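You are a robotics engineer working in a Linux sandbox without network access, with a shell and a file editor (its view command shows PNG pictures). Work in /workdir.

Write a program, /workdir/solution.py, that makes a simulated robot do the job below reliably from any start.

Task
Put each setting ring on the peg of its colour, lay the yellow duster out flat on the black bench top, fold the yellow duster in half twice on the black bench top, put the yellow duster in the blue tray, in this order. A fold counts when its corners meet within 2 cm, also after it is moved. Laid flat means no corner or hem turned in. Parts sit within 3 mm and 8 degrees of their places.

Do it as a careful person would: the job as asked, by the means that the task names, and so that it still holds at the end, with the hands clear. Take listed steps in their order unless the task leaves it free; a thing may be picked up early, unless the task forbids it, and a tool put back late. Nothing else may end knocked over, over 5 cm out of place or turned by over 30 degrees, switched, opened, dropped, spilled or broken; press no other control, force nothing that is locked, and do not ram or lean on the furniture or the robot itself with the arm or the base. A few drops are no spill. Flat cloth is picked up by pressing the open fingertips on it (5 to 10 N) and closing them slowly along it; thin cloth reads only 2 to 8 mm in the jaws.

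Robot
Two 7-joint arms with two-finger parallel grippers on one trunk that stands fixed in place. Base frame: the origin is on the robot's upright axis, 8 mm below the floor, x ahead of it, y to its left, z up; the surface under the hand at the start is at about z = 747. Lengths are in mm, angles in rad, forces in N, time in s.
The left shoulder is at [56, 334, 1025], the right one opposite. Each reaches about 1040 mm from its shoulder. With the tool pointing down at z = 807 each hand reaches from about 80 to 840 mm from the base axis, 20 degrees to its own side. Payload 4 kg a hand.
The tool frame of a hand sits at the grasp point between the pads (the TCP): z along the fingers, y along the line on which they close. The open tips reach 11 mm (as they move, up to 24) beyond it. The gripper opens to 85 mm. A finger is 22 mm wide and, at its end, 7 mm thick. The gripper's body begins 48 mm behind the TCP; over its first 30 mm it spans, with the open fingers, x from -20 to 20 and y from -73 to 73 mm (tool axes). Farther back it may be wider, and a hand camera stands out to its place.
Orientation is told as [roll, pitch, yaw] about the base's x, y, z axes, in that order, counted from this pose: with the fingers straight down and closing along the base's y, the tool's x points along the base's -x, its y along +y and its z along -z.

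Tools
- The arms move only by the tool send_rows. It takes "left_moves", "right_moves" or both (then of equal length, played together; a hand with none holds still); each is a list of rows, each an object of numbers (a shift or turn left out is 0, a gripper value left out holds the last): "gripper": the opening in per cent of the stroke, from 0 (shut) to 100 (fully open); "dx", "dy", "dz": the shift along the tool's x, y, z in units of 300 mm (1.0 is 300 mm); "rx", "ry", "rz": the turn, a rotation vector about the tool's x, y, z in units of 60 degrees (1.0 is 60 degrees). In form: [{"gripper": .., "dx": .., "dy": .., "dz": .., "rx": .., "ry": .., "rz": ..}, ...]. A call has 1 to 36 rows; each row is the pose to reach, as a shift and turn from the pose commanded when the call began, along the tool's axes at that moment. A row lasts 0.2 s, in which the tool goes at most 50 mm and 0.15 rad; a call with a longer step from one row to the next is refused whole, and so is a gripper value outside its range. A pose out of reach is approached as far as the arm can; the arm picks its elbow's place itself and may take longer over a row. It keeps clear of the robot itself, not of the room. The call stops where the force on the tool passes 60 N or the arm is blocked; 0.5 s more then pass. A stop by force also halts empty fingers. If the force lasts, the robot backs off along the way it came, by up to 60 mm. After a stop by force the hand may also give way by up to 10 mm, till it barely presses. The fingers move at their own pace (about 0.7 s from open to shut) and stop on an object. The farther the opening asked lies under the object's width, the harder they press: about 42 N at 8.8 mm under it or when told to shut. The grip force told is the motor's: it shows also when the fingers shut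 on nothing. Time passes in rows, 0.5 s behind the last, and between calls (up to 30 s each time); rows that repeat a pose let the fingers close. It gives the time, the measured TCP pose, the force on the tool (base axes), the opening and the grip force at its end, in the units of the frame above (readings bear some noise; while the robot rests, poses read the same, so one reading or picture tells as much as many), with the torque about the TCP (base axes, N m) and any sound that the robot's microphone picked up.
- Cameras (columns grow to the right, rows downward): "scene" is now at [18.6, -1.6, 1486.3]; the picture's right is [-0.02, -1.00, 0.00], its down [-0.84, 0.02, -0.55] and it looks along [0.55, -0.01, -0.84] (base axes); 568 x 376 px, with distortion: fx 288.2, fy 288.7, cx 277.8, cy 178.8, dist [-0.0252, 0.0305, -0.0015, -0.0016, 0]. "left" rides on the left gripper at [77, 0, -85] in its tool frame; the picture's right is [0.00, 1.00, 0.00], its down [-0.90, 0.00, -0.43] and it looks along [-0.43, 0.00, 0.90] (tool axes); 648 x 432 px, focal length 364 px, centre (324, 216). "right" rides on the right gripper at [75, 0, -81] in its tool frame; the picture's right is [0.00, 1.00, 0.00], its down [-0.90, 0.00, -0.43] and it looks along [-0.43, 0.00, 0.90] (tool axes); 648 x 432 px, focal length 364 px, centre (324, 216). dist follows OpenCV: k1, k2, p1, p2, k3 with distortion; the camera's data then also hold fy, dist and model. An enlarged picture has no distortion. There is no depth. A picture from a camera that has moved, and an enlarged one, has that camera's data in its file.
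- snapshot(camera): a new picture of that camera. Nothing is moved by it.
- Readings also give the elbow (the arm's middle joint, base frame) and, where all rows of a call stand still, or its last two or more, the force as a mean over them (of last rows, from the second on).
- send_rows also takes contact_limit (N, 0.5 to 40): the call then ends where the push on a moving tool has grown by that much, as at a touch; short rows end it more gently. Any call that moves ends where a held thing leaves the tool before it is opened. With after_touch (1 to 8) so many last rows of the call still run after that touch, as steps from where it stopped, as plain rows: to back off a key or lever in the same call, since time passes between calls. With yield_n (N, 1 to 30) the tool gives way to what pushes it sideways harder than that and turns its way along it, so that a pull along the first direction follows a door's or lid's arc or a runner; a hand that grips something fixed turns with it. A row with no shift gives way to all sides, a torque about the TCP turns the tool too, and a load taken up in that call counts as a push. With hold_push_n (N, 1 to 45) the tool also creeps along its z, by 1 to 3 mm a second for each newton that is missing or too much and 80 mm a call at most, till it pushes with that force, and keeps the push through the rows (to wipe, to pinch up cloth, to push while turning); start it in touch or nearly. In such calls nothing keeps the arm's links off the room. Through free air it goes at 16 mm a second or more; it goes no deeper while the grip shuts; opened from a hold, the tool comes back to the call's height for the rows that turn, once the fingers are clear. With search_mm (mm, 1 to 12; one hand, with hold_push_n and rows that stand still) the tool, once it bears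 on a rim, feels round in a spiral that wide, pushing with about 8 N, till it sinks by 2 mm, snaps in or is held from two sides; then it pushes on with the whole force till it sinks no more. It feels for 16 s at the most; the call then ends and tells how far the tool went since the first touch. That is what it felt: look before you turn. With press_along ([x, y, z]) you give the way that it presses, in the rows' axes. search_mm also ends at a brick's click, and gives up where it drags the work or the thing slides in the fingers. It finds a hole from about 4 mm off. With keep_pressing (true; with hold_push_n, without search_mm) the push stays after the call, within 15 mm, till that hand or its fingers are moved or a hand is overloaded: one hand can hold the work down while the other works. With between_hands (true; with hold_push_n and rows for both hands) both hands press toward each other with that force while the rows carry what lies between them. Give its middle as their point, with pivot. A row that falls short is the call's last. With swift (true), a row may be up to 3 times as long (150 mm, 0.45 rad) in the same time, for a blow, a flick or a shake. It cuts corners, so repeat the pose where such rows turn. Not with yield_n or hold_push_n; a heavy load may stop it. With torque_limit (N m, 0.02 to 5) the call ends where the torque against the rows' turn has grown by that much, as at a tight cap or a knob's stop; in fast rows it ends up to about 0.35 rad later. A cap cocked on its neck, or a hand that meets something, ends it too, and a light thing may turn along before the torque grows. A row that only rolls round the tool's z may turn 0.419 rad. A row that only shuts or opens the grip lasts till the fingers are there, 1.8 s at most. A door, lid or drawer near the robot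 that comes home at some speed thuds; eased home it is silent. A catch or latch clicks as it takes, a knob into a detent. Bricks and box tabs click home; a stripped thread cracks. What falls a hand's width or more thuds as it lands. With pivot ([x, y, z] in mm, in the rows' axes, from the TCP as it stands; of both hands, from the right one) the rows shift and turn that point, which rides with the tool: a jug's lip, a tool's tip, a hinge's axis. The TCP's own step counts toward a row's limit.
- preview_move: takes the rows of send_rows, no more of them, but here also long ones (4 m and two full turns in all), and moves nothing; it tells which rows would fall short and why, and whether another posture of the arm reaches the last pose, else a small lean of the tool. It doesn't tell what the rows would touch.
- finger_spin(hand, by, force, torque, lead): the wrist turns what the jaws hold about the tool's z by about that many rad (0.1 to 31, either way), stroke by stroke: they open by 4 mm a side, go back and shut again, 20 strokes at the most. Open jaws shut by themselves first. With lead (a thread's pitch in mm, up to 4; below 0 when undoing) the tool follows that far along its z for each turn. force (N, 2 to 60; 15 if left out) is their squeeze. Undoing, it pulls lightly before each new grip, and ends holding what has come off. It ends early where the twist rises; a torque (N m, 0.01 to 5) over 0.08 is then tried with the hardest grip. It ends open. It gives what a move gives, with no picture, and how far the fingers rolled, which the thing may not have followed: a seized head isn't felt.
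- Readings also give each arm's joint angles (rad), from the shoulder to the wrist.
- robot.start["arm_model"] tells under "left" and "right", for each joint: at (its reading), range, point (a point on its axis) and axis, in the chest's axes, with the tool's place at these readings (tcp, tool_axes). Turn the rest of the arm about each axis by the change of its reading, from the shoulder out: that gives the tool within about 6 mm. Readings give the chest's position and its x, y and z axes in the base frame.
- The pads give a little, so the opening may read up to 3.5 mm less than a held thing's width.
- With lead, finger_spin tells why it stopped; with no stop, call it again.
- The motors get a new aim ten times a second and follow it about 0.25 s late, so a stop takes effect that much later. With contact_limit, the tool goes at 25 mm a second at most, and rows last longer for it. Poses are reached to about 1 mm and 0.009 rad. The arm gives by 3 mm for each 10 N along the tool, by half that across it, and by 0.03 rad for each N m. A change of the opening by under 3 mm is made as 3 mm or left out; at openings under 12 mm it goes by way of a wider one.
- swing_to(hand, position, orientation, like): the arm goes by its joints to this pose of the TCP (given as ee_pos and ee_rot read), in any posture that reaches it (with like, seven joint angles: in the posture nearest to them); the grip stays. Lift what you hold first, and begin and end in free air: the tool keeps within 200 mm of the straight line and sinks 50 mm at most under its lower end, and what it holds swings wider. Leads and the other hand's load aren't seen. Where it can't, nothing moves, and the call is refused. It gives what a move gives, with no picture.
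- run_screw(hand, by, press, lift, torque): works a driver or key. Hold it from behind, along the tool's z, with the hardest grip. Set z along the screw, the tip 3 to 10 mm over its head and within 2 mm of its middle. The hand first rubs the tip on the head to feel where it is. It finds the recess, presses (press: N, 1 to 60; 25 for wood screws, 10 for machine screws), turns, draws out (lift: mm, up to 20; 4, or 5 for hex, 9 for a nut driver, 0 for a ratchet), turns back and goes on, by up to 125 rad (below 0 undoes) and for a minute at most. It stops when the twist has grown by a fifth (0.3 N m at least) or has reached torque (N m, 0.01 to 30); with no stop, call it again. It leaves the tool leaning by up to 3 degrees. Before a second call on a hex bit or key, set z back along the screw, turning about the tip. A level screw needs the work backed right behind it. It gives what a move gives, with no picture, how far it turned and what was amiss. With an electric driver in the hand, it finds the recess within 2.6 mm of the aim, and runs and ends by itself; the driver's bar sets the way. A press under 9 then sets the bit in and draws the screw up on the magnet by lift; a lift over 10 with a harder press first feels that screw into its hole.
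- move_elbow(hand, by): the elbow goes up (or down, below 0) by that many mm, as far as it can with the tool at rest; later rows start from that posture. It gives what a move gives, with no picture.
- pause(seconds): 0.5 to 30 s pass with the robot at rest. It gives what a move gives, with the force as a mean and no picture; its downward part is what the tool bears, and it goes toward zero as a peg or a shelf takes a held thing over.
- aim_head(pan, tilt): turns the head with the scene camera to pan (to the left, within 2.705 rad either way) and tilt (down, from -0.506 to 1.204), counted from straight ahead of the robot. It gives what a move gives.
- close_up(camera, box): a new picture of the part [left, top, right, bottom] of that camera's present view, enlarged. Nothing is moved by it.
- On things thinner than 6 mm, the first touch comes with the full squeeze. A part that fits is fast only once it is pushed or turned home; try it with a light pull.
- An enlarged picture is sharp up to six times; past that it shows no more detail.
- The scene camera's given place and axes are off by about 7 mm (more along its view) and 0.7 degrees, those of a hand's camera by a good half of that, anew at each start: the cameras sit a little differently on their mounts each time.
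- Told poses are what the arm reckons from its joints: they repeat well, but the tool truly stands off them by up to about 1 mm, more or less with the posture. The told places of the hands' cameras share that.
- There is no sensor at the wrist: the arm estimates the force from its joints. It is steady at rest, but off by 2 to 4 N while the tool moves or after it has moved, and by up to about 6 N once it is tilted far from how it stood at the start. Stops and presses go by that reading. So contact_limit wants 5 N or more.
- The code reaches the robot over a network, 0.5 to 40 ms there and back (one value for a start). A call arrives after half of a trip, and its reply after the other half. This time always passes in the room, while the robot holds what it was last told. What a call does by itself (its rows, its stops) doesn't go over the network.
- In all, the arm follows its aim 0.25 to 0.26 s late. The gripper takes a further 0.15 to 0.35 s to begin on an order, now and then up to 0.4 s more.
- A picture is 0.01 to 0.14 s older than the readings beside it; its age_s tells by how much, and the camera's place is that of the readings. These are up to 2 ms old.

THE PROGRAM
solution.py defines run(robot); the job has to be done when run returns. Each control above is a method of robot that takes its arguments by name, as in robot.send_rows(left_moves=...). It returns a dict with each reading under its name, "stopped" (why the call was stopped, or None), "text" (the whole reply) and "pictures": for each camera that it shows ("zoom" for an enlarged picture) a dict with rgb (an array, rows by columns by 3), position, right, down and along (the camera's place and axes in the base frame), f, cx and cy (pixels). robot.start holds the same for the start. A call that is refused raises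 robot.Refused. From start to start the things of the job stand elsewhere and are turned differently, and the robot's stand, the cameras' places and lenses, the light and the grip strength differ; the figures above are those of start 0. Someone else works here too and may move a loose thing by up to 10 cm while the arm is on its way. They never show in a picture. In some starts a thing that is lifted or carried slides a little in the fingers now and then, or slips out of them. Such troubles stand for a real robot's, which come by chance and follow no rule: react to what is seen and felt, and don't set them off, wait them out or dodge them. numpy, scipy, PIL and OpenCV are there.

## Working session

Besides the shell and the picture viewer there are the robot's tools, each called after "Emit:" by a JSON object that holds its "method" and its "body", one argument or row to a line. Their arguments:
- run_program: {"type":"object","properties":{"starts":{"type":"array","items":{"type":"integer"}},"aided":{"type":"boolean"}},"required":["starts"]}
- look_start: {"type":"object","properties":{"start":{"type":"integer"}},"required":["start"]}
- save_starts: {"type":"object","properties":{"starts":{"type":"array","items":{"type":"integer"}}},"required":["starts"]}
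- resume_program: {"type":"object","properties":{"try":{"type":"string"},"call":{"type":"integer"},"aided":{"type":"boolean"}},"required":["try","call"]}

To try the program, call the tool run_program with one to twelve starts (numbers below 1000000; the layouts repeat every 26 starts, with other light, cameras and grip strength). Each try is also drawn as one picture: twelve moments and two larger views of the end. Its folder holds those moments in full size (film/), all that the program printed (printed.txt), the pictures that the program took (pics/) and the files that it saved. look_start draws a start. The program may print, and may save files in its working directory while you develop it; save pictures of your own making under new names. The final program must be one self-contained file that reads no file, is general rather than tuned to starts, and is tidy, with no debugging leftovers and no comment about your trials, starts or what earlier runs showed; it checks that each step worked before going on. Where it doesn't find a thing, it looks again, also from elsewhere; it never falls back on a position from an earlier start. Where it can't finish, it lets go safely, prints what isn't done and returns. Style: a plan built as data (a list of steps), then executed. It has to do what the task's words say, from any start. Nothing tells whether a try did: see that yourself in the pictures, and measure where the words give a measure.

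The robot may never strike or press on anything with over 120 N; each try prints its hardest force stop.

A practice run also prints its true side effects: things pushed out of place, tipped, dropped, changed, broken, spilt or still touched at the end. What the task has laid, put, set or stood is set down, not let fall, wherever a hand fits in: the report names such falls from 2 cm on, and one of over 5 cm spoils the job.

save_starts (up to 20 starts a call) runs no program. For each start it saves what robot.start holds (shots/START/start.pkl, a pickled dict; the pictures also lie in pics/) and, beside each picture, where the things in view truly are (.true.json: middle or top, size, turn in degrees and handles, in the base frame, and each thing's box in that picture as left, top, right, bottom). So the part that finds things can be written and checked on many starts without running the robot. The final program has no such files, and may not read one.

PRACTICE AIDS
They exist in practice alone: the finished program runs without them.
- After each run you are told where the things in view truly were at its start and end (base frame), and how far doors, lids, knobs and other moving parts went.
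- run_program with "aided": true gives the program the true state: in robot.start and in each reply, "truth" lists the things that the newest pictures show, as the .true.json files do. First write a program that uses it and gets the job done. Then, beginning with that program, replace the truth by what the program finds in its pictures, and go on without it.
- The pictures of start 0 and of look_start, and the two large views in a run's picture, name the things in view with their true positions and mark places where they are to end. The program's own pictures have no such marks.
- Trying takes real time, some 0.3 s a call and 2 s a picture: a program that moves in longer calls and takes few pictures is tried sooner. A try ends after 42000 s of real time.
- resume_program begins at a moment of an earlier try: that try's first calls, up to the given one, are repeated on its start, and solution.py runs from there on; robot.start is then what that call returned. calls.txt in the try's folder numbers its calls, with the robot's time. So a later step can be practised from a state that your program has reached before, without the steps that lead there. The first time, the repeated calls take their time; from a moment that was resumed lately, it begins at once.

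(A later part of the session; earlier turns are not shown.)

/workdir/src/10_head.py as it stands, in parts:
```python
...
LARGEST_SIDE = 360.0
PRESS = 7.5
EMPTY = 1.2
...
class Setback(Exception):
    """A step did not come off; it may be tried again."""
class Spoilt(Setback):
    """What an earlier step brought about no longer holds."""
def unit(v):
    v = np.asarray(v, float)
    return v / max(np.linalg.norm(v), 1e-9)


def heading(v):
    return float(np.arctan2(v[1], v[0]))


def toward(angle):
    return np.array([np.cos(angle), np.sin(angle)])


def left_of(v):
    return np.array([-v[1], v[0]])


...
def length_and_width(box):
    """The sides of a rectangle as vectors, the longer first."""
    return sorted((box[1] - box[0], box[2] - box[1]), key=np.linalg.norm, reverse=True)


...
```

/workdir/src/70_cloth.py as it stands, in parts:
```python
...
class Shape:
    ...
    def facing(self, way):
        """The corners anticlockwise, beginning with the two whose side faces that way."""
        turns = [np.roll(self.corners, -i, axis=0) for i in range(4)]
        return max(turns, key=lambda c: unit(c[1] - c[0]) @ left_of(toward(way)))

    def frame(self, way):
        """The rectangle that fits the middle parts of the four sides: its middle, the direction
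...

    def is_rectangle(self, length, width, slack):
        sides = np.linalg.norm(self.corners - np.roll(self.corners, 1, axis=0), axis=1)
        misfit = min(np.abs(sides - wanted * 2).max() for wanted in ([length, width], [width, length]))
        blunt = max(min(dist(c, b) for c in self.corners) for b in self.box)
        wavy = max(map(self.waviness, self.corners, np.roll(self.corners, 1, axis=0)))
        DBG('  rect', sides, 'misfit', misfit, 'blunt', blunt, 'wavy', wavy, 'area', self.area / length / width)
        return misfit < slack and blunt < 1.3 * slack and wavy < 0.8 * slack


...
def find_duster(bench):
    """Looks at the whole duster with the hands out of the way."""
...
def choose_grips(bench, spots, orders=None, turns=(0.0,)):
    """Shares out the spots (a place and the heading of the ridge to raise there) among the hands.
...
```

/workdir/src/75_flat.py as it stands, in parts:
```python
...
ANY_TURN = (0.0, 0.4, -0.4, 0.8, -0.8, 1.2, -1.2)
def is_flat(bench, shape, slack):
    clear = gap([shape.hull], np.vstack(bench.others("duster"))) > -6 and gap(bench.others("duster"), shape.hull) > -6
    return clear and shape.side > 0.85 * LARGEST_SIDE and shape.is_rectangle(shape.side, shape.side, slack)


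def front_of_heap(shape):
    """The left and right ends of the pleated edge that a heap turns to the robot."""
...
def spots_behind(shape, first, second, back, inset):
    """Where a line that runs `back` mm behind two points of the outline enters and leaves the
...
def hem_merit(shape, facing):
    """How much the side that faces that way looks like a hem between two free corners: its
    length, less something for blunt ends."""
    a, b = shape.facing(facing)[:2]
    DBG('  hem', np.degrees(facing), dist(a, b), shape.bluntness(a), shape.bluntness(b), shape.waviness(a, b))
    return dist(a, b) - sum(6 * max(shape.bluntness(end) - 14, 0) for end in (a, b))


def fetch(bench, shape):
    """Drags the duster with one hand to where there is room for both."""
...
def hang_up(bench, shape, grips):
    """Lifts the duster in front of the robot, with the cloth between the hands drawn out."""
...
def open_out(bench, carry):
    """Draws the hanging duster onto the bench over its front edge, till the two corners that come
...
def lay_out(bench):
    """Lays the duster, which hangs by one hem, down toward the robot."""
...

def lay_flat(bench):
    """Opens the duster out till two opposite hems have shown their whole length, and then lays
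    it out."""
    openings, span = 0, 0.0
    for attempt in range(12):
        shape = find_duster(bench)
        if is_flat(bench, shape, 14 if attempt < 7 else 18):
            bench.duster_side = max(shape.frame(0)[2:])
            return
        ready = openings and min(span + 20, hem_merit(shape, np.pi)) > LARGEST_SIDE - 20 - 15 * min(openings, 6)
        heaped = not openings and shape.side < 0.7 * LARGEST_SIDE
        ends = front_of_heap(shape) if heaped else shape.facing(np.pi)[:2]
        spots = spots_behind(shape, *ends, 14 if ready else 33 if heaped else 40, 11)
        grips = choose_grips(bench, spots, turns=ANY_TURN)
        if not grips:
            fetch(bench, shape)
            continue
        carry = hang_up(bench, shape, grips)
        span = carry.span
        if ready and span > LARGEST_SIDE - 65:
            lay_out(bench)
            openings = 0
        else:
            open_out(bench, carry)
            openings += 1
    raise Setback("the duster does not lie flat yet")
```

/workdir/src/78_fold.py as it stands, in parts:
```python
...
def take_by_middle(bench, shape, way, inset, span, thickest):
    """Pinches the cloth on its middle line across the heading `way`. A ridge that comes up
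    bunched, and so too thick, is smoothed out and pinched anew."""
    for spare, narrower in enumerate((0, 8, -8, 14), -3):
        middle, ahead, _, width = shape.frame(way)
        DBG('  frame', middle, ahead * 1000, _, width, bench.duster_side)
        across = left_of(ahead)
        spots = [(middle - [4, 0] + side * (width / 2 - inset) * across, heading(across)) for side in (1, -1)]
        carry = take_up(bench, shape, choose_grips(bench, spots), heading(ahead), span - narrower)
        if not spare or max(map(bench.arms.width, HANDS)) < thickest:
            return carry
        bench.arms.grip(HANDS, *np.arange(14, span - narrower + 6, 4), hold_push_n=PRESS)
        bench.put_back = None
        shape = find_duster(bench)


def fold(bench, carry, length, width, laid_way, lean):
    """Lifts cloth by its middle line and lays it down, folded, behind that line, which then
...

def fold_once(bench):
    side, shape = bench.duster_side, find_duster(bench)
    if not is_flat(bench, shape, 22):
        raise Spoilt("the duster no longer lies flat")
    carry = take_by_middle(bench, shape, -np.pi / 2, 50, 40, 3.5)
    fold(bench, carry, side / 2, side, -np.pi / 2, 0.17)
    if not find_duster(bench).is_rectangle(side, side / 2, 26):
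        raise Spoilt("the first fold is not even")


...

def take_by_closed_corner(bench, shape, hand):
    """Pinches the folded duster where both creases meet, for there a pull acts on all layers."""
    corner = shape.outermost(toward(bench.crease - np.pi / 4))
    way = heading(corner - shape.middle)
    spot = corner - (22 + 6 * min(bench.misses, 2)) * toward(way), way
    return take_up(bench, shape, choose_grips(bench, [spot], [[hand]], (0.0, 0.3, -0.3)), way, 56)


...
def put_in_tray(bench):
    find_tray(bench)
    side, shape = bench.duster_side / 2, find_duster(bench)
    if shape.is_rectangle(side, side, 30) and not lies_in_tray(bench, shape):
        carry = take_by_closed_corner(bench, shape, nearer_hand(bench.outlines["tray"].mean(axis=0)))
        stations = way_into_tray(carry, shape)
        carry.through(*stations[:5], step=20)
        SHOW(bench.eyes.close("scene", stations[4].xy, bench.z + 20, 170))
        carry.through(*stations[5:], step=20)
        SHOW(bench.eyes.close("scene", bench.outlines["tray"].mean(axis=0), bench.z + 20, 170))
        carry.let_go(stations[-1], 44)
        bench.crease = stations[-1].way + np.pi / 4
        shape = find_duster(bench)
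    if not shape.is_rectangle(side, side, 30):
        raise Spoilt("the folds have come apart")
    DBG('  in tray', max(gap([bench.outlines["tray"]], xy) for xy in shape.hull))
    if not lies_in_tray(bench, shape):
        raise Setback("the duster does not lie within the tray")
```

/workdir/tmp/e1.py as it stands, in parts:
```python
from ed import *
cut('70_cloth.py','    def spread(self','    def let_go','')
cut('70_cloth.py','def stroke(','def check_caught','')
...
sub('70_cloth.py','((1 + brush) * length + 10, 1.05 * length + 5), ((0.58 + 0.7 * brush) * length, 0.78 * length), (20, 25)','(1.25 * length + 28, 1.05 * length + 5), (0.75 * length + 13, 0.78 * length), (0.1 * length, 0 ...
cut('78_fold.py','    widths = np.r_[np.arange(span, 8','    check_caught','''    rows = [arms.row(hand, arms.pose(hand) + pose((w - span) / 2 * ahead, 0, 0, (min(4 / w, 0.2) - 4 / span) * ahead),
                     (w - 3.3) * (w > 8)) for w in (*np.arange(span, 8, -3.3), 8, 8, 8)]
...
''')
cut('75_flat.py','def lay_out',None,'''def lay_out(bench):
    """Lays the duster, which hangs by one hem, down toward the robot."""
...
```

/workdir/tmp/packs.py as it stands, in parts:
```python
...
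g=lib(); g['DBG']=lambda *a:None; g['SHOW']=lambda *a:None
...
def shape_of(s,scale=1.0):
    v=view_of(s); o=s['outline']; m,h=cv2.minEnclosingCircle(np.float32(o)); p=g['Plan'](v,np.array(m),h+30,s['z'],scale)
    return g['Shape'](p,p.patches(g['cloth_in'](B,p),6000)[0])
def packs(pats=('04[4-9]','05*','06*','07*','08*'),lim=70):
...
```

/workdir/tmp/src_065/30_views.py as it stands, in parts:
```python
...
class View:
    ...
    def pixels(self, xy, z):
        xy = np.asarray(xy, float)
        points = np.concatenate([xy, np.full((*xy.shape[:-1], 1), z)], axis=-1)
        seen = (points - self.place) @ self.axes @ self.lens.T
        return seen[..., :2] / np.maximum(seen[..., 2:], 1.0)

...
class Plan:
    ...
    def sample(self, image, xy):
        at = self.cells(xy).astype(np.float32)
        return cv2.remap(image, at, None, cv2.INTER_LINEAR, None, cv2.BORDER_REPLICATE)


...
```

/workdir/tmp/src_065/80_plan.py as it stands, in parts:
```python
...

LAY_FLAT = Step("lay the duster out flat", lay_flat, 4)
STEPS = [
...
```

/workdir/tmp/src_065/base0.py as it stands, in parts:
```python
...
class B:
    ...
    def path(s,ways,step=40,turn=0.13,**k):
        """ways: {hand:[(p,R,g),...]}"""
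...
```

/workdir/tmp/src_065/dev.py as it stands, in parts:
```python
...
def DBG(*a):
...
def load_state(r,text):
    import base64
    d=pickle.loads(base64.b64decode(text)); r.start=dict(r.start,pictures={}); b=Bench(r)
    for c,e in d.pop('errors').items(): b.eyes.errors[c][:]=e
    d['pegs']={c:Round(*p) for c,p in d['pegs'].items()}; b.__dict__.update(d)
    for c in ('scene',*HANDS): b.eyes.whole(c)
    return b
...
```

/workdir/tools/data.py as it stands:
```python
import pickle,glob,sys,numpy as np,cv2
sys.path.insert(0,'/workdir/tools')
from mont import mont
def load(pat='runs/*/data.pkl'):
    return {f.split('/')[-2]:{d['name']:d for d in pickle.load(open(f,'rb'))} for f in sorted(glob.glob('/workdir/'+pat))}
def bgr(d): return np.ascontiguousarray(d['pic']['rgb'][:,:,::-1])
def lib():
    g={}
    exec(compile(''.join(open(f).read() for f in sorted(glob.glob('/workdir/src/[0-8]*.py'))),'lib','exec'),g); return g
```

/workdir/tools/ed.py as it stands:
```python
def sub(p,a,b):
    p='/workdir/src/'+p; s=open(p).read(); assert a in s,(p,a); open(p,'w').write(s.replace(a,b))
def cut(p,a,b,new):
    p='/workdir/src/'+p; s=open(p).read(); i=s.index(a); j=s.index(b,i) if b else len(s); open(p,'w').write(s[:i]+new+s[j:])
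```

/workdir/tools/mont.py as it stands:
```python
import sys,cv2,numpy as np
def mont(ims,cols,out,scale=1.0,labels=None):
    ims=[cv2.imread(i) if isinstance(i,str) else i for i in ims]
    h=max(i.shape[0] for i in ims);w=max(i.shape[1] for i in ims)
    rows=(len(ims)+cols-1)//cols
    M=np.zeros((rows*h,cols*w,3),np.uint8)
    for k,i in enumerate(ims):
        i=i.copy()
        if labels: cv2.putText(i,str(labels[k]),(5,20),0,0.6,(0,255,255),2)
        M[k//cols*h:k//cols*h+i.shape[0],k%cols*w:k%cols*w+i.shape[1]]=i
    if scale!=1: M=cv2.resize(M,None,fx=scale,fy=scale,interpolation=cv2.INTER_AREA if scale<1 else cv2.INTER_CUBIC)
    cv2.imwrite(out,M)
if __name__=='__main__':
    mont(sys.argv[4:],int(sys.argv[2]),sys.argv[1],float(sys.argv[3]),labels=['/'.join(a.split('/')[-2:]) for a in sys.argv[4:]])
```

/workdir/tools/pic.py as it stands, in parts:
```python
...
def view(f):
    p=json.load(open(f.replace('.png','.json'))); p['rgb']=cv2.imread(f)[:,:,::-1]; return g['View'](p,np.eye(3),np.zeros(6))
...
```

```bash
cd /workdir && export PYTHONPATH=$PYTHONPATH:tools && python - <<'E'
from ed import *
sub('dev.py',"b.__dict__.update(d)\n","b.__dict__.update(d); p,n=b.edges[-1]; b.arms.wall=p-30*n,n\n")
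sub('70_cloth.py','''    def is_rectangle(self''','''    def ledge(self, corner, along, inward):
        """How far lower layers stick out from under the top one at the side that runs from a
        corner: the top layer's hem shows there as a thin dark line."""
        runs, depths = np.arange(24.0, 64.0), np.arange(-16.0, 64.0, 0.5)
        at = self.plan.view.pixels(corner + runs[:, None, None] * along + depths[:, None] * inward, self.plan.z)
        shade = np.log(cv2.remap(self.plan.view.rgb[..., 1], np.float32(at), None, cv2.INTER_LINEAR) + 5)
        dark = ndimage.gaussian_filter1d(shade, 1.6, axis=1, order=2)
        rim = np.median(depths[np.argmax(self.plan.sample(np.float32(self.mask), corner + runs[:, None, None] * along + depths[:, None] * inward) > 0.5, axis=1)])
        best = np.zeros(len(depths))
        for slope in np.arange(-0.3, 0.31, 0.02):
            lines = np.arange(len(depths)) + 2 * slope * (runs - runs.mean())[:, None]
            found = ndimage.map_coordinates(dark, [np.indices(lines.shape)[0], lines], order=1)
            best = np.maximum(best, np.percentile(found, 35, axis=0))
        return depths - rim, best, np.median(np.abs(dark))

    def is_rectangle(self''')
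E
cat > tmp/t7.py <<'E'
import sys; sys.path.insert(0,'/workdir/tmp')
from packs import *
from scipy.signal import find_peaks
np.set_printoptions(precision=0,suppress=True,linewidth=200)
for run,s,sp,C in sorted(packs(),key=lambda x:x[2]):
    sh=shape_of(s); c=C[:,:2].mean(0); i=np.linalg.norm(sh.corners-c,axis=1).argmin(); q=np.roll(sh.corners,-i,0)
    u,w=g['unit'](q[3]-q[0]),g['unit'](q[1]-q[0]); out=f'{run[1:3]}/{run[-2:]}:{s["n"]} {sp:.0f}'
    for al,inw in((w,g['left_of'](w)),(u,-g['left_of'](u))):
        d,b,n=sh.ledge(q[0],al,inw); pk=[p for p in find_peaks(b/n,1.6)[0] if d[p]>2]
        out+=f' | true {np.sort((C[:,:2]-c)@inw-((C[:,:2]-c)@inw).min())[1:]} n{n*1e3:.1f} '+' '.join(f'{d[p]:.0f}:{b[p]/n:.1f}' for p in pk)
    print(out)
E
python tmp/t7.py
```

```text
50/28:578 9 | true [2. 3. 6.] n2.6  | true [2. 4. 4.] n2.3 
50/28:347 9 | true [1. 3. 4.] n2.6  | true [5. 7. 8.] n2.4 
65/28:200 9 | true [0. 4. 4.] n2.9  | true [5. 6. 9.] n2.6 
65/28:179 11 | true [0. 2. 3.] n2.9  | true [ 7.  8. 11.] n2.5 
65/34:229 12 | true [2. 3. 6.] n2.5  | true [ 8.  8. 10.] n2.7 9:8.1 12:3.0
50/41:194 12 | true [4. 8. 8.] n2.5 9:14.8 | true [ 1.  5. 11.] n2.2 
49/26:24 12 | true [ 2.  9. 11.] n2.8 9:9.3 | true [0. 5. 7.] n2.6 
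50/41:173 13 | true [4. 5. 9.] n2.4 6:6.9 | true [ 0.  6. 12.] n2.1 
65/30:260 14 | true [ 3.  7. 10.] n2.5  | true [3. 3. 5.] n2.5 
65/34:206 14 | true [0. 2. 5.] n2.6 2:7.3 | true [7. 8. 8.] n2.3 4:5.6
58/26:24 14 | true [ 1.  9. 12.] n2.7 10:10.5 | true [ 4. 10. 12.] n2.6 2:11.1
44/26:53 14 | true [ 2. 10. 11.] n2.8 9:4.9 | true [0. 8. 9.] n2.6 
69/32:24 16 | true [5. 7. 7.] n2.5 8:8.7 | true [ 1.  6. 14.] n2.5 5:8.2
65/30:239 16 | true [0. 6. 7.] n2.7  | true [ 9. 11. 11.] n2.4 
68/32:24 17 | true [4. 5. 7.] n2.6 5:8.3 | true [ 2.  9. 15.] n2.5 9:8.1
65/28:215 17 | true [0. 4. 9.] n3.0 3:6.6 | true [ 9. 13. 15.] n3.1 10:11.1
65/32:180 18 | true [ 1. 13. 14.] n2.3  | true [ 0.  2. 11.] n2.1 
71/26:26 18 | true [ 2.  7. 18.] n3.1 16:9.2 | true [ 5.  8. 10.] n2.7 4:10.7
70/32:24 20 | true [ 0.  5. 12.] n2.5 3:10.6 7:1.8 10:7.0 | true [ 6. 10. 19.] n2.2 10:7.1
54/26:24 20 | true [ 2. 11. 12.] n2.7 11:8.6 | true [12. 16. 18.] n2.8 10:12.3
55/26:24 20 | true [ 4. 11. 12.] n2.7 10:8.1 | true [14. 16. 17.] n3.0 12:10.1
67/32:24 20 | true [ 5. 10. 12.] n2.5 5:9.6 | true [ 2. 10. 17.] n2.5 3:1.8 10:7.6
52/33:28 22 | true [8. 8. 9.] n2.8 10:5.5 | true [ 3. 15. 22.] n2.5 
65/39:552 24 | true [ 4.  7. 22.] n3.0 8:2.5 18:4.9 | true [ 5. 12. 23.] n2.3 
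50/33:210 25 | true [10. 10. 13.] n2.6 10:9.9 | true [ 3. 16. 24.] n2.4 
50/28:367 25 | true [ 5.  8. 10.] n2.8  | true [ 7.  8. 22.] n2.7 2:2.4 4:3.4 14:4.2
50/33:189 25 | true [8. 8. 9.] n2.6 9:4.0 | true [ 0. 17. 23.] n2.3 
50/27:314 25 | true [1. 6. 6.] n3.1 4:7.4 4:6.2 | true [1. 3. 8.] n2.8 
50/28:389 25 | true [4. 7. 9.] n2.7  | true [ 6.  7. 23.] n2.6 2:1.9 4:2.0 16:5.2
50/28:378 25 | true [ 5.  8. 10.] n2.7  | true [ 7.  8. 24.] n2.6 4:3.8 16:4.7
53/33:28 26 | true [6. 7. 7.] n2.8 7:4.1 | true [ 2. 18. 26.] n2.5 
50/28:419 27 | true [8. 8. 9.] n2.8  | true [ 7. 10. 25.] n2.7 18:5.5
65/39:531 27 | true [ 4.  9. 22.] n2.7 11:2.2 17:10.6 | true [ 1. 15. 22.] n2.1 
50/28:184 28 | true [5. 6. 7.] n2.6 6:6.4 | true [ 3. 21. 28.] n2.3 
65/32:201 28 | true [ 3. 12. 16.] n1.9 4:10.5 | true [ 6. 19. 25.] n2.4 5:4.8 18:8.4
50/39:530 28 | true [4. 4. 7.] n2.4 6:4.5 | true [11. 28. 28.] n2.1 
50/34:505 30 | true [ 9.  9. 15.] n2.7 10:2.7 13:2.7 14:3.9 | true [ 1.  4. 26.] n2.2 
50/34:527 31 | true [ 8. 12. 14.] n2.7 6:2.2 7:2.2 10:12.4 | true [ 1.  2. 27.] n2.6 4:10.0
65/29:245 35 | true [ 0.  6. 26.] n3.6 6:12.7 21:8.9 | true [ 6.  8. 26.] n2.8 
50/28:598 36 | true [ 1.  3. 16.] n2.6  | true [31. 33. 35.] n3.3 23:1.9 26:8.3
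48/26:24 38 | true [ 6.  8. 15.] n2.6 8:7.4 | true [26. 31. 36.] n3.1 22:8.0
44/26:71 39 | true [ 2.  8. 37.] n2.9 28:1.9 | true [ 2. 11. 12.] n2.5 
65/29:230 40 | true [ 1.  6. 30.] n3.5 6:9.0 24:3.1 | true [ 7. 10. 29.] n2.9 
65/29:209 41 | true [ 1.  5. 28.] n3.3 6:12.0 25:3.3 | true [ 9. 11. 31.] n2.9 
50/27:442 45 | true [35. 35. 37.] n3.0 22:7.9 | true [ 6.  7. 27.] n2.7 
50/39:433 50 | true [27. 28. 31.] n2.1 16:6.7 | true [ 8. 11. 39.] n2.0 
50/39:664 54 | true [16. 20. 34.] n2.4 10:3.5 23:3.9 | true [ 3. 32. 46.] n2.1 
50/32:170 55 | true [17. 34. 47.] n2.3 12:6.0 | true [12. 18. 30.] n2.0 3:9.1
```

```bash
cd /workdir && export PYTHONPATH=$PYTHONPATH:tools && python - <<'E'
from ed import *
cut('70_cloth.py','    def ledge(self','    def is_rectangle','''    def ledge(self, corner, along, inward):
        """How far lower layers stick out at the side that runs from a corner: the hem that lies
        on them shows as a thin dark line."""
        runs, depths = np.arange(24.0, 64.0), np.arange(-16.0, 48.0, 0.5)
        strip, view = corner + runs[:, None, None] * along + depths[:, None] * inward, self.plan.view
        green = cv2.remap(view.rgb[..., 1], np.float32(view.pixels(strip, self.plan.z)), None, cv2.INTER_LINEAR)
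        dark = ndimage.gaussian_filter1d(np.log(green + 5), 1.6, axis=1, order=2)
        rim = hem = np.median(depths[(self.plan.sample(np.float32(self.mask), strip) > 0.5).argmax(axis=1)])
        rows, columns = np.indices(dark.shape)
        for slant in np.arange(-0.6, 0.61, 0.04):
            lines = ndimage.map_coordinates(dark, [rows, columns + slant * (rows - rows.mean())], order=1)
            hem = depths[np.percentile(lines, 35, axis=0) > 2.6 * np.median(np.abs(dark))].max(initial=hem)
        return hem - rim

    def corner_gap(self, way):
        """How far apart the stacked corners that point toward a heading are seen to lie."""
        corner, after, _, before = np.roll(self.corners, -(self.corners @ toward(way)).argmax(), axis=0)
        one, other = unit(after - corner), unit(before - corner)
        return 1.15 * np.hypot(self.ledge(corner, one, left_of(one)), self.ledge(corner, other, -left_of(other)))

    def overhang(self, length, width):
        """By how much the outline exceeds a size; a top layer that hides the others does that."""
        return (np.linalg.norm(length_and_width(self.box), axis=1) - (length, width)).max()

''')
E
cat > tmp/t7.py <<'E'
import sys; sys.path.insert(0,'/workdir/tmp')
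from packs import *
np.set_printoptions(precision=0,suppress=True,linewidth=200)
pats=sys.argv[1:] or ('04[4-9]','05*','06*','07*','08*')
print('packets: true/seen/overhang')
print('  '.join(f"{sp:.0f}/{(sh:=shape_of(s)).corner_gap(g['heading'](C[:,:2].mean(0)-sh.middle)):.0f}/{sh.overhang(179,179):.0f}{'T' if sh.middle[1]<-240 else ''}" for run,s,sp,C in sorted(packs(pats),key=lambda x:x[2])))
out=[];seen=[]
for run in sorted(sum([glob.glob(f'/workdir/runs/{p}_*') for p in pats],[])):
    try: S=pickle.load(open(run+'/shapes.pkl','rb'))
    except Exception: continue
    for s in S:
        if not s['truth']: continue
        C=np.array(s['truth']['own_corners']); d=np.linalg.norm(C-np.roll(C,-1,0),axis=1); k=int(d[0]>d[1])
        if max(d[k],d[k+2])<45 and min(d[1-k],d[3-k])>320 and not any(np.abs(C-o).max()<2 for o in seen):
            seen.append(C); sh=shape_of(s)
            out.append((max(d[k],d[k+2]),max(sh.corner_gap(g['heading'](C[j,:2]-sh.middle)) for j in(k,k+2)),sh.overhang(358,179)))
print('halves','  '.join('%.0f/%.0f/%.0f'%o for o in sorted(out)))
E
python tmp/t7.py
```

```text
packets: true/seen/overhang
9/1/8  9/1/7  9/2/7  11/2/9  12/14/20T  12/11/12T  12/11/8T  13/8/11  14/1/8T  14/6/8  14/13/9T  14/10/12  16/11/11T  16/2/13  17/13/14T  17/12/19T  18/2/10  18/20/9T  20/17/9T  20/17/11T  20/20/8T  20/14/17T  22/11/19  24/21/10T  25/13/20T  25/17/9  25/10/21  25/6/9  25/19/6  25/19/9  26/9/22  27/21/7  27/20/10  28/7/23  28/21/16T  28/7/29  30/16/18  31/13/15T  35/25/11T  36/31/30T  38/28/26T  39/0/15T  40/29/14  41/28/15  45/25/32  50/18/34  54/26/33  55/15/24
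halves 6/8/11  6/3/8  7/7/10  7/10/6  8/2/14  9/9/9  9/6/9  9/7/10  9/2/8  9/2/6  9/2/8  10/2/11  10/5/11  10/9/12  11/6/5  11/10/9  13/14/6  13/11/9  13/10/12  17/16/18  19/3/13  23/14/5  26/10/11  26/2/11  27/10/8  28/9/9  42/35/19
```

```bash
cd /workdir && export PYTHONPATH=$PYTHONPATH:tools && python - <<'E'
from ed import *
cut('75_flat.py','def lay_flat',None,'''def sides_to_take(shape, opened):
    """The pairs of points by which the duster might be lifted, the most promising first. After an
    opening that is the side that came last."""
    if opened:
        return [shape.facing(np.pi)[:2]]
    if shape.side < 0.7 * LARGEST_SIDE:
        return [front_of_heap(shape)]
    facings = {np.pi: 25, np.pi / 2: 0, -np.pi / 2: 0}
    return [shape.facing(way)[:2] for way in sorted(facings, key=lambda way: -hem_merit(shape, way) - facings[way])]


def lay_flat(bench):
    """Opens the duster out till two opposite hems have shown their whole length, and then lays
    it out. If they stay equally short, a third hem is turned in; the duster is then laid out as
    it is and taken from the side."""
    openings, span = 0, 0.0
    for attempt in range(12):
        shape = find_duster(bench)
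        if is_flat(bench, shape, 14 if attempt < 7 else 18):
            bench.duster_side = max(shape.frame(0)[2:])
            return
        hem = hem_merit(shape, np.pi)
        whole = openings and min(span + 20, hem) > LARGEST_SIDE - 20 - 15 * min(openings, 6)
        ready = whole or (openings > 1 and hem > 230 and abs(span + 26 - hem) < 15)
        back = 14 if ready else 40 if openings else 33
        choices = (choose_grips(bench, spots_behind(shape, *ends, back, 11 + 12 * bench.misses), turns=ANY_TURN)
                   for ends in sides_to_take(shape, openings))
        grips = next(filter(None, choices), None)
        if not grips:
            fetch(bench, shape)
            continue
        carry = hang_up(bench, shape, grips)
        if ready:
            lay_out(bench)
        else:
            open_out(bench, carry)
        openings, span = 0 if ready else openings + 1, carry.span
    raise Setback("the duster does not lie flat yet")
''')
sub('75_flat.py','shape.side > 0.85 * LARGEST_SIDE','shape.side > 0.945 * LARGEST_SIDE')
sub('80_plan.py','lay_flat, 4)','lay_flat, 10)')
sub('78_fold.py','enumerate((0, 8, -8, 14), -3)','enumerate((0, 8, -8), -2)')
sub('78_fold.py','middle - [4, 0]','middle - [3, 0]')
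cut('78_fold.py','def fold_once','def take_by_closed','''def corners_meet(shape, length, width, ways):
    """Whether the cloth has that size and the corners stacked toward these headings meet, with
    something to spare for what is still to be done with it."""
    apart_by = max(shape.overhang(length, width), *map(shape.corner_gap, ways))
    DBG('  meet', shape.overhang(length, width), *map(shape.corner_gap, ways))
    return shape.is_rectangle(length, width, 26) and apart_by < CORNERS_MEET - 4


def fold_once(bench):
    side, shape = bench.duster_side, find_duster(bench)
    if not is_flat(bench, shape, 22):
        raise Spoilt("the duster no longer lies flat")
    carry = take_by_middle(bench, shape, -np.pi / 2, 50, 40, 3.5)
    fold(bench, carry, side / 2, side, -np.pi / 2, 0.17)
    if not corners_meet(find_duster(bench), side, side / 2, bench.crease + np.pi * np.array([0.75, 1.25])):
        raise Spoilt("the corners of the first fold do not meet")


def fold_again(bench):
    side, shape = bench.duster_side, find_duster(bench)
    if not shape.is_rectangle(side, side / 2, 28):
        raise Spoilt("the first fold has come apart")
    carry = take_by_middle(bench, shape, bench.crease + np.pi / 2, side / 4 - 58, 63, 5.4)
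    fold(bench, carry, side / 2, side / 2, heading(bench.front[1]), 0.5)
    if not corners_meet(find_duster(bench), side / 2, side / 2, [bench.crease + 0.75 * np.pi]):
        raise Spoilt("the corners of the second fold do not meet")


''')
sub('78_fold.py','''    if not shape.is_rectangle(side, side, 30):
''','''    DBG('  meet', shape.corner_gap(bench.crease + 0.75 * np.pi))
    if not shape.is_rectangle(side, side, 38) or shape.corner_gap(bench.crease + 0.75 * np.pi) > CORNERS_MEET:
''')
sub('78_fold.py','if shape.is_rectangle(side, side, 30) and','if shape.is_rectangle(side, side, 38) and')
sub('10_head.py','PRESS = 7.5','CORNERS_MEET = 20.0\nPRESS = 7.5')
E
grep -h rect runs/069_start32/log.txt runs/071_start26/log.txt; tools/full.sh
```

```text
#12   rect [169.1 174.5 187.1 172.1] misfit 9.08 blunt 16.09 wavy 8.83 area 1.07
#26   rect [178.4 152.2 181.2 177.2] misfit 25.95 blunt 19.17 wavy 10.53 area 0.99
```

Emit:
{"method": "run_program", "body": {
  "starts": [27,29,33,36,38,39,40,35],
  "aided": true
}}

```text
start 27: the program ran to its end; ended at 240 s after 156 calls; force stops 0; side effects: none; picture: runs/073_start27/film.png
truly, at the start (base frame, mm): wooden peg stand middle [647.0, 88.0, 758.0], turned -159.0 degrees; white-banded setting ring middle [449.0, 249.0, 746.0], turned -54.0 degrees; blue-banded setting ring middle [354.0, 320.0, 746.0], turned 133.0 degrees; green-banded setting ring middle [613.0, 334.0, 746.0], turned -107.0 degrees; red-banded setting ring middle [864.0, 133.0, 746.0], turned 12.0 degrees; yellow duster middle [693.0, -189.0, 761.0], its own corners [[619.0, -131.0, 739.0], [582.0, -246.0, 739.0], [770.0, -194.0, 741.0], [721.0, -86.0, 739.0]], 23% lying open; black bench top top [629.0, -133.0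, 739.0], turned -92.0 degrees; tray top [598.0, -478.0, 743.0], turned -122.0 degrees; blue tray middle [598.0, -478.0, 751.0], turned -122.0 degrees
truly, at the end (base frame, mm): wooden peg stand middle [646.0, 88.0, 758.0], turned -159.0 degrees; white-banded setting ring middle [725.0, 118.0, 764.0], turned -59.0 degrees; blue-banded setting ring middle [678.0, 100.0, 764.0], turned 115.0 degrees; green-banded setting ring middle [627.0, 80.0, 764.0], turned -126.0 degrees; red-banded setting ring middle [571.0, 60.0, 764.0], turned 3.0 degrees; yellow duster middle [395.0, 300.0, 740.0], its own corners [[575.0, 469.0, 749.0], [562.0, 117.0, 739.0], [217.0, 129.0, 739.0], [232.0, 483.0, 739.0]], 99% lying open; black bench top top [629.0, -133.0, 739.0], turned -92.0 degrees; tray top [598.0, -478.0, 743.0], turned -122.0 degrees; brass thumb nut middle [420.0, 651.0, 747.0], turned -92.0 degrees; blue tray middle [598.0, -478.0, 751.0], turned -122.0 degrees; orange rubber stop middle [548.0, 596.0, 747.0], turned -92.0 degrees; blue push knob middle [418.0, 721.0, 752.0], turned -92.0 degrees; brass thumb nut middle [613.0, 593.0, 747.0], turned -92.0 degrees
# 140 Could not fold the duster in half this time: the duster lies out of the hands' reach
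# 144 Could not fold the duster in half this time: the duster lies out of the hands' reach
# 148 Could not fold the duster in half this time: the duster lies out of the hands' reach
# 152 Could not fold the duster in half this time: the duster lies out of the hands' reach
# 156 Could not fold the duster in half this time: the duster lies out of the hands' reach
Not done: lay the duster out flat; fold the duster in half; fold the duster in half again; put the duster in the tray; see that the rings are still on their pegs
[352, 345, 354, 343, 493, 492]

start 29: the program ran to its end; ended at 397 s after 219 calls; force stops 0; side effects: none; picture: runs/073_start29/film.png
truly, at the start (base frame, mm): wooden peg stand middle [649.0, 282.0, 762.0], turned 119.0 degrees; white-banded setting ring middle [493.0, 508.0, 750.0], turned 89.0 degrees; blue-banded setting ring middle [476.0, 345.0, 750.0], turned 65.0 degrees; green-banded setting ring middle [618.0, 474.0, 750.0], turned 40.0 degrees; red-banded setting ring middle [414.0, 344.0, 750.0], turned 134.0 degrees; yellow duster middle [741.0, -23.0, 765.0], its own corners [[682.0, 19.0, 744.0], [662.0, -119.0, 744.0], [776.0, 4.0, 804.0], [758.0, 110.0, 744.0]], 20% lying open; black bench top top [639.0, 21.0, 743.0], turned -92.0 degrees; tray top [576.0, -284.0, 747.0], turned -91.0 degrees
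truly, at the end (base frame, mm): wooden peg stand middle [647.0, 283.0, 762.0], turned 120.0 degrees; white-banded setting ring middle [689.0, 210.0, 768.0], turned 39.0 degrees; blue-banded setting ring middle [664.0, 253.0, 768.0], turned 39.0 degrees; green-banded setting ring middle [637.0, 301.0, 768.0], turned 5.0 degrees; red-banded setting ring middle [607.0, 353.0, 768.0], turned 117.0 degrees; yellow duster middle [582.0, -296.0, 752.0], its own corners [[503.0, -205.0, 748.0], [499.0, -214.0, 749.0], [496.0, -211.0, 751.0], [504.0, -212.0, 753.0]], 25% lying open; black bench top top [639.0, 21.0, 743.0], turned -92.0 degrees; tray top [576.0, -284.0, 747.0], turned -91.0 degrees; blue tray middle [576.0, -284.0, 756.0], turned -91.0 degrees
All steps are done.
[9, 4, 8, 8, 9, 6]

start 33: the program ran to its end; ended at 537 s after 282 calls; force stops 0; side effects: none; picture: runs/073_start33/film.png
truly, at the start (base frame, mm): wooden peg stand middle [637.0, 271.0, 762.0], turned 76.0 degrees; white-banded setting ring middle [523.0, -99.0, 750.0], turned 31.0 degrees; blue-banded setting ring middle [463.0, 214.0, 750.0], turned 151.0 degrees; green-banded setting ring middle [651.0, 96.0, 750.0], turned 114.0 degrees; red-banded setting ring middle [400.0, 47.0, 750.0], turned 10.0 degrees; yellow duster middle [773.0, -85.0, 761.0], its own corners [[706.0, -46.0, 744.0], [678.0, -180.0, 744.0], [849.0, -76.0, 744.0], [750.0, 38.0, 744.0]], 26% lying open; black bench top top [650.0, -135.0, 743.0], turned -92.0 degrees; tray top [686.0, -510.0, 747.0], turned -107.0 degrees
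truly, at the end (base frame, mm): wooden peg stand middle [636.0, 270.0, 762.0], turned 77.0 degrees; white-banded setting ring middle [616.0, 187.0, 768.0], turned 117.0 degrees; blue-banded setting ring middle [627.0, 236.0, 768.0], turned -156.0 degrees; green-banded setting ring middle [640.0, 290.0, 768.0], turned 172.0 degrees; red-banded setting ring middle [654.0, 348.0, 768.0], turned 109.0 degrees; yellow duster middle [697.0, -516.0, 751.0], its own corners [[643.0, -412.0, 757.0], [646.0, -406.0, 748.0], [641.0, -409.0, 749.0], [640.0, -411.0, 756.0]], 26% lying open; black bench top top [650.0, -135.0, 743.0], turned -92.0 degrees; tray top [686.0, -510.0, 747.0], turned -107.0 degrees; brass thumb nut middle [431.0, 646.0, 751.0], turned -92.0 degrees; blue push knob middle [428.0, 716.0, 756.0], turned -92.0 degrees; brass thumb nut middle [624.0, 591.0, 751.0], turned -92.0 degrees
# 97 Could not put the red ring on its peg this time: the red ring has shifted in the fingers
All steps are done.
[11, 5, 7, 3, 8, 11]

start 36: the program ran to its end; ended at 387 s after 216 calls; force stops 0; side effects: none; picture: runs/073_start36/film.png
truly, at the start (base frame, mm): wooden peg stand middle [558.0, 244.0, 753.0], turned -180.0 degrees; white-banded setting ring middle [577.0, 385.0, 741.0], turned -27.0 degrees; blue-banded setting ring middle [492.0, 14.0, 741.0], turned 60.0 degrees; green-banded setting ring middle [714.0, 307.0, 741.0], turned -79.0 degrees; red-banded setting ring middle [550.0, 140.0, 741.0], turned 39.0 degrees; yellow duster middle [778.0, -69.0, 754.0], its own corners [[692.0, -46.0, 735.0], [706.0, -173.0, 735.0], [837.0, -49.0, 781.0], [783.0, 42.0, 741.0]], 23% lying open; black bench top top [635.0,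 -117.0, 734.0], turned -94.0 degrees; tray top [637.0, -435.0, 738.0], turned -96.0 degrees; blue tray middle [637.0, -435.0, 747.0], turned -96.0 degrees; orange rubber stop middle [579.0, 614.0, 743.0], turned -94.0 degrees; brass thumb nut middle [644.0, 609.0, 742.0], turned -94.0 degrees; brass thumb nut middle [709.0, 604.0, 742.0], turned -94.0 degrees
truly, at the end (base frame, mm): wooden peg stand middle [556.0, 244.0, 753.0], turned 180.0 degrees; white-banded setting ring middle [641.0, 244.0, 759.0], turned -41.0 degrees; blue-banded setting ring middle [591.0, 244.0, 759.0], turned 86.0 degrees; green-banded setting ring middle [535.0, 244.0, 759.0], turned -87.0 degrees; red-banded setting ring middle [475.0, 244.0, 759.0], turned 49.0 degrees; yellow duster middle [648.0, -434.0, 743.0], its own corners [[580.0, -335.0, 744.0], [576.0, -338.0, 744.0], [577.0, -336.0, 743.0], [581.0, -335.0, 739.0]], 25% lying open; black bench top top [635.0, -117.0, 734.0], turned -94.0 degrees; tray top [637.0, -435.0, 738.0], turned -96.0 degrees; brass thumb nut middle [454.0, 673.0, 742.0], turned -94.0 degrees; blue tray middle [637.0, -435.0, 747.0], turned -96.0 degrees
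All steps are done.
[5, 2, 5, 5, 3, 7]

start 38: the program ran to its end; ended at 1179 s after 530 calls; force stops 0; side effects: none; picture: runs/073_start38/film.png
truly, at the start (base frame, mm): wooden peg stand middle [757.0, 388.0, 762.0], turned -76.0 degrees; white-banded setting ring middle [715.0, 201.0, 750.0], turned -180.0 degrees; blue-banded setting ring middle [571.0, 363.0, 750.0], turned -45.0 degrees; green-banded setting ring middle [647.0, 349.0, 750.0], turned 65.0 degrees; red-banded setting ring middle [567.0, 270.0, 750.0], turned 100.0 degrees; yellow duster middle [695.0, -7.0, 760.0], its own corners [[616.0, 29.0, 750.0], [589.0, -94.0, 744.0], [783.0, -16.0, 744.0], [684.0, 111.0, 753.0]], 31% lying open; black bench top top [639.0, 17.0, 743.0], turned -88.0 degrees; tray top [721.0, -356.0, 747.0], turned -85.0 degrees
truly, at the end (base frame, mm): wooden peg stand middle [757.0, 388.0, 762.0], turned -76.0 degrees; white-banded setting ring middle [736.0, 470.0, 768.0], turned 151.0 degrees; blue-banded setting ring middle [748.0, 422.0, 768.0], turned -87.0 degrees; green-banded setting ring middle [761.0, 369.0, 768.0], turned 27.0 degrees; red-banded setting ring middle [776.0, 310.0, 768.0], turned 77.0 degrees; yellow duster middle [728.0, -370.0, 753.0], its own corners [[634.0, -299.0, 750.0], [640.0, -287.0, 748.0], [635.0, -293.0, 759.0], [634.0, -300.0, 752.0]], 25% lying open; black bench top top [639.0, 17.0, 743.0], turned -88.0 degrees; tray top [721.0, -356.0, 747.0], turned -85.0 degrees
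# 162 Could not fold the duster in half again this time: the corners of the second fold do not meet
# 335 Could not fold the duster in half again this time: the corners of the second fold do not meet
All steps are done.
[13, 13, 9, 2, 10, 14]

start 39: the program ran to its end; ended at 452 s after 237 calls; force stops 0; side effects: none; picture: runs/073_start39/film.png
truly, at the start (base frame, mm): wooden peg stand middle [698.0, 140.0, 755.0], turned -162.0 degrees; white-banded setting ring middle [560.0, 312.0, 743.0], turned 52.0 degrees; blue-banded setting ring middle [517.0, 112.0, 743.0], turned 46.0 degrees; green-banded setting ring middle [679.0, 366.0, 743.0], turned 80.0 degrees; red-banded setting ring middle [490.0, 339.0, 743.0], turned -130.0 degrees; yellow duster middle [702.0, -101.0, 754.0], its own corners [[639.0, -11.0, 737.0], [596.0, -147.0, 737.0], [782.0, -119.0, 738.0], [683.0, 5.0, 737.0]], 24% lying open; black bench top top [643.0, -55.0, 736.0], turned -94.0 degrees; tray top [621.0, -309.0, 740.0], turned -96.0 degrees; blue tray middle [621.0, -309.0, 749.0], turned -96.0 degrees
truly, at the end (base frame, mm): wooden peg stand middle [696.0, 140.0, 755.0], turned -162.0 degrees; white-banded setting ring middle [777.0, 167.0, 761.0], turned 41.0 degrees; blue-banded setting ring middle [729.0, 151.0, 761.0], turned 56.0 degrees; green-banded setting ring middle [677.0, 134.0, 761.0], turned 59.0 degrees; red-banded setting ring middle [620.0, 115.0, 761.0], turned -152.0 degrees; yellow duster middle [623.0, -308.0, 746.0], its own corners [[548.0, -214.0, 747.0], [545.0, -224.0, 743.0], [550.0, -213.0, 741.0], [552.0, -212.0, 748.0]], 24% lying open; black bench top top [643.0, -55.0, 736.0], turned -94.0 degrees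; tray top [621.0, -309.0, 740.0], turned -96.0 degrees; blue tray middle [621.0, -309.0, 749.0], turned -96.0 degrees
All steps are done.
[11, 12, 7, 4, 6, 14]

start 40: the program ran to its end; ended at 425 s after 245 calls; force stops 0; side effects: none; picture: runs/073_start40/film.png
truly, at the start (base frame, mm): wooden peg stand middle [782.0, 269.0, 763.0], turned -66.0 degrees; white-banded setting ring middle [505.0, 34.0, 751.0], turned -17.0 degrees; blue-banded setting ring middle [599.0, 357.0, 751.0], turned 52.0 degrees; green-banded setting ring middle [665.0, 415.0, 751.0], turned 0.0 degrees; red-banded setting ring middle [473.0, 92.0, 751.0], turned -71.0 degrees; yellow duster middle [704.0, -37.0, 761.0], its own corners [[630.0, -11.0, 745.0], [610.0, -136.0, 745.0], [755.0, -22.0, 745.0], [707.0, 117.0, 749.0]], 27% lying open; black bench top top [645.0, -54.0, 744.0], turned -86.0 degrees; tray top [741.0, -383.0, 748.0], turned -81.0 degrees; orange rubber stop middle [489.0, 662.0, 753.0], turned -86.0 degrees
truly, at the end (base frame, mm): wooden peg stand middle [784.0, 269.0, 763.0], turned -66.0 degrees; white-banded setting ring middle [749.0, 346.0, 769.0], turned -25.0 degrees; blue-banded setting ring middle [769.0, 301.0, 769.0], turned 29.0 degrees; green-banded setting ring middle [792.0, 251.0, 769.0], turned -32.0 degrees; red-banded setting ring middle [816.0, 196.0, 769.0], turned -61.0 degrees; yellow duster middle [752.0, -381.0, 754.0], its own corners [[657.0, -304.0, 749.0], [660.0, -311.0, 751.0], [657.0, -306.0, 756.0], [673.0, -305.0, 754.0]], 24% lying open; black bench top top [645.0, -54.0, 744.0], turned -86.0 degrees; tray top [741.0, -383.0, 748.0], turned -81.0 degrees; brass thumb nut middle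 [357.0, 704.0, 752.0], turned -86.0 degrees; orange rubber stop middle [489.0, 662.0, 753.0], turned -86.0 degrees
# 46 Could not put the white ring on its peg this time: the white ring has shifted in the fingers
# 63 Could not put the white ring on its peg this time: stopped in row 5 (left hand): the held thing left the tool; the commanded pose is now the measured one
All steps are done.
[7, 7, 16, 16, 7, 14]

start 35: the program ran to its end; ended at 483 s after 262 calls; force stops 0; side effects: none; picture: runs/073_start35/film.png
truly, at the start (base frame, mm): wooden peg stand middle [788.0, 282.0, 757.0], turned 131.0 degrees; white-banded setting ring middle [579.0, 310.0, 745.0], turned -133.0 degrees; blue-banded setting ring middle [624.0, 371.0, 745.0], turned 71.0 degrees; green-banded setting ring middle [483.0, 405.0, 745.0], turned -122.0 degrees; red-banded setting ring middle [524.0, -19.0, 745.0], turned 67.0 degrees; yellow duster middle [706.0, -18.0, 758.0], its own corners [[628.0, 49.0, 740.0], [592.0, -69.0, 739.0], [768.0, -20.0, 740.0], [783.0, 56.0, 743.0]], 25% lying open; black bench top top [627.0, -67.0, 738.0], turned -88.0 degrees; tray top [510.0, -389.0, 742.0], turned -57.0 degrees; blue tray middle [510.0, -389.0, 751.0], turned -57.0 degrees; brass thumb nut middle [556.0, 656.0, 746.0], turned -88.0 degrees; orange rubber stop middle [491.0, 654.0, 747.0], turned -88.0 degrees; brass thumb nut middle [621.0, 658.0, 746.0], turned -88.0 degrees
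truly, at the end (base frame, mm): wooden peg stand middle [788.0, 282.0, 757.0], turned 131.0 degrees; white-banded setting ring middle [844.0, 218.0, 763.0], turned -150.0 degrees; blue-banded setting ring middle [811.0, 256.0, 763.0], turned 55.0 degrees; green-banded setting ring middle [775.0, 298.0, 763.0], turned -140.0 degrees; red-banded setting ring middle [736.0, 343.0, 763.0], turned 99.0 degrees; yellow duster middle [500.0, -394.0, 749.0], its own corners [[519.0, -271.0, 745.0], [514.0, -274.0, 748.0], [508.0, -278.0, 756.0], [523.0, -292.0, 749.0]], 25% lying open; black bench top top [627.0, -67.0, 738.0], turned -88.0 degrees; tray top [510.0, -389.0, 742.0], turned -57.0 degrees; blue tray middle [510.0, -389.0, 751.0], turned -57.0 degrees; brass thumb nut middle [360.0, 699.0, 746.0], turned -88.0 degrees; orange rubber stop middle [491.0, 654.0, 747.0], turned -88.0 degrees
# 46 Could not put the white ring on its peg this time: the white ring has shifted in the fingers
All steps are done.
[6, 10, 21, 21, 17, 20]
```

```bash
cd /workdir && export PYTHONPATH=$PYTHONPATH:tools && cp -r src tmp/src_073; python tools/folds.py 073_start{29,33,36,39,40,35,38}; python tmp/t6.py 073 | grep -v NEW | cut -c1-90; for s in 29 33 36 39 40 35 38; do echo $s $(grep -h ' meet' runs/073_start$s/log.txt | grep -v SETB); done
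```

```text
073_start29 | L#168  [353,350,353,347] z[4,0,0,0] | F1#181 w[2.3,2.9] [5,13] z[5,0,1,0] | F2#194 w[3.9,3.6] [12,4,5,6,11,5] z[0,1,3,4] | T#215 w[3.6] [10,4,8,7,9,5] z[0,1,3,5]
073_start33 | L#231  [347,356,341,353] z[0,0,0,1] | F1#244 w[2.3,2.1] [4,4] z[3,0,0,2] | F2#257 w[4.4,3.7] [5,7,1,3,2,8] z[9,0,0,8] | T#278 w[3.2] [7,6,2,3,4,8] z[9,0,1,8]
073_start36 | L#164  [353,348,354,349] z[0,0,5,1] | F1#177 w[2.4,1.9] [8,3] z[2,0,0,3] | F2#191 w[4.0,3.5] [8,0,4,5,8,4] z[6,5,3,0] | T#212 w[3.5] [5,2,4,1,3,6] z[5,5,4,0]
073_start39 | L#175  [347,352,349,337] z[13,0,0,0] | F1#189 w[2.3,2.3] [10,16] z[0,0,4,3] | F2#212 w[4.0,3.2] [9,13,5,8,4,17] z[9,1,0,9] | T#233 w[3.6] [10,12,2,4,2,14] z[6,2,0,7]
073_start40 | L#176  [352,350,344,345] z[7,0,0,0] | F1#207 w[2.5,3.1] [17,15] z[7,0,4,0] | F2#220 w[4.3,3.7] [9,9,16,14,2,19] z[0,2,6,5] | T#241 w[8.4] [8,6,16,16,2,14] z[0,2,7,5]
073_start35 | L#202  [348,342,352,347] z[0,14,0,1] | F1#224 w[2.0,2.0] [58,15] z[0,0,5,0] | F2#237 w[3.9,3.9] [7,6,17,9,8,14] z[0,1,4,2] | T#258 w[5.9] [6,7,21,21,13,20] z[0,3,11,4]
073_start38 | L#136  [354,351,345,347] z[4,0,1,1] | F1#149 w[2.1,3.1] [6,15] z[7,2,5,0] | F2#162 w[3.6,3.6] [6,35,37,7,41,3] z[0,1,4,3] | L#309  [354,334,341,350] z[0,2,12,2] | F1#322 w[2.3,2.1] [19,2] z[9,10,13,0] | F2#335 w[3.6,3.6] [26,1,9,18,26,9] z[0,0,17,2] | L#479  [349,347,346,350] z[0,1,9,0] | F1#492 w[2.1,2.1] [18,6] z[5,4,7,0] | F2#505 w[3.6,3.6] [15,7,11,0,11,15] z[2,0,10,3] | T#526 w[4.0] [13,8,7,1,6,14] z[2,0,11,4]
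073_start29 F1 170 aim err [-1.9 -0.9] w [2.3, 2.9] far-near [ 4.5 -7.5] sides(far,l,near,
073_start29 F2 183 aim err [-4.5 -4.2] w [3.9, 3.6] far-near [3.5 1.1] sides(far,l,near,r)
073_start33 F1 233 aim err [0.4 1.5] w [2.3, 2.1] far-near [4.  0.1] sides(far,l,near,r) [
073_start33 F2 246 aim err [-3.  -3.5] w [4.4, 3.7] far-near [2. 2.] sides(far,l,near,r) [
073_start35 F1 204 aim err [0.2 3. ] w [3.6, 3.9] far-near [ 30.  -17.5] sides(far,l,near,
073_start35 F2 226 aim err [ 4.5 12.4] w [3.9, 3.9] far-near [-2.1 -1.9] sides(far,l,near,
073_start36 F1 166 aim err [0.5 0.1] w [2.4, 1.9] far-near [5.5 0.5] sides(far,l,near,r) [
073_start36 F2 179 aim err [-1.3 -1. ] w [4.0, 3.5] far-near [ 1.2 -2.4] sides(far,l,near,
073_start38 F1 138 aim err [-3.4 -1.7] w [2.1, 3.1] far-near [  3. -10.] sides(far,l,near,
073_start38 F2 151 aim err [-1.8 -3. ] w [3.6, 3.6] far-near [11.5 16.1] sides(far,l,near,
073_start38 F1 311 aim err [0.8 2.4] w [2.3, 2.1] far-near [10.  3.] sides(far,l,near,r) [
073_start38 F2 324 aim err [-0.3  0.5] w [3.6, 3.6] far-near [-6.2 -6.3] sides(far,l,near,
073_start38 F1 481 aim err [0.9 0.7] w [2.1, 2.1] far-near [10.  5.] sides(far,l,near,r) [
073_start38 F2 494 aim err [-1.1  0.1] w [3.6, 3.6] far-near [3.5 0.9] sides(far,l,near,r)
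073_start39 F1 177 aim err [1.2 1.2] w [2.3, 2.3] far-near [12.4 -3.8] sides(far,l,near,r)
073_start39 F2 191 aim err [ -5.8 -10.6] w [11.5, 4.0] far-near [-2.6 -6.2] sides(far,l,ne
073_start40 F1 178 aim err [-2.9 -0.6] w [3.7, 4.0] far-near [10.5 -9. ] sides(far,l,near,
073_start40 F2 209 aim err [-1.7  1.3] w [4.3, 3.7] far-near [-5.5 -7.2] sides(far,l,near,
29 #181 meet 7.16 2.57 7.11 #194 meet 5.83 1.29 #215 meet 8.55
33 #244 meet 5.19 2.44 5.3 #257 meet 8.42 5.21 #278 meet 10.24
36 #177 meet 8.08 2.88 1.63 #191 meet 9.07 3.56 #212 meet 8.01
39 #189 meet 6.16 2.44 2.07 #212 meet 11.17 1.63 #233 meet 4.02
40 #207 meet 11.95 2.57 7.56 #220 meet 11.42 9.84 #241 meet 17.03
35 #224 meet 11.38 2.57 6.43 #237 meet 9.96 8.7 #258 meet 19.46
38 #149 meet 8.05 2.07 9.27 #162 meet 26.81 17.86 #322 meet 9.79 3.35 1.63 #335 meet 19.45 15.52 #492 meet 8.89 2.88 2.44 #505 meet 8.78 2.07 #526 meet 8.98
```

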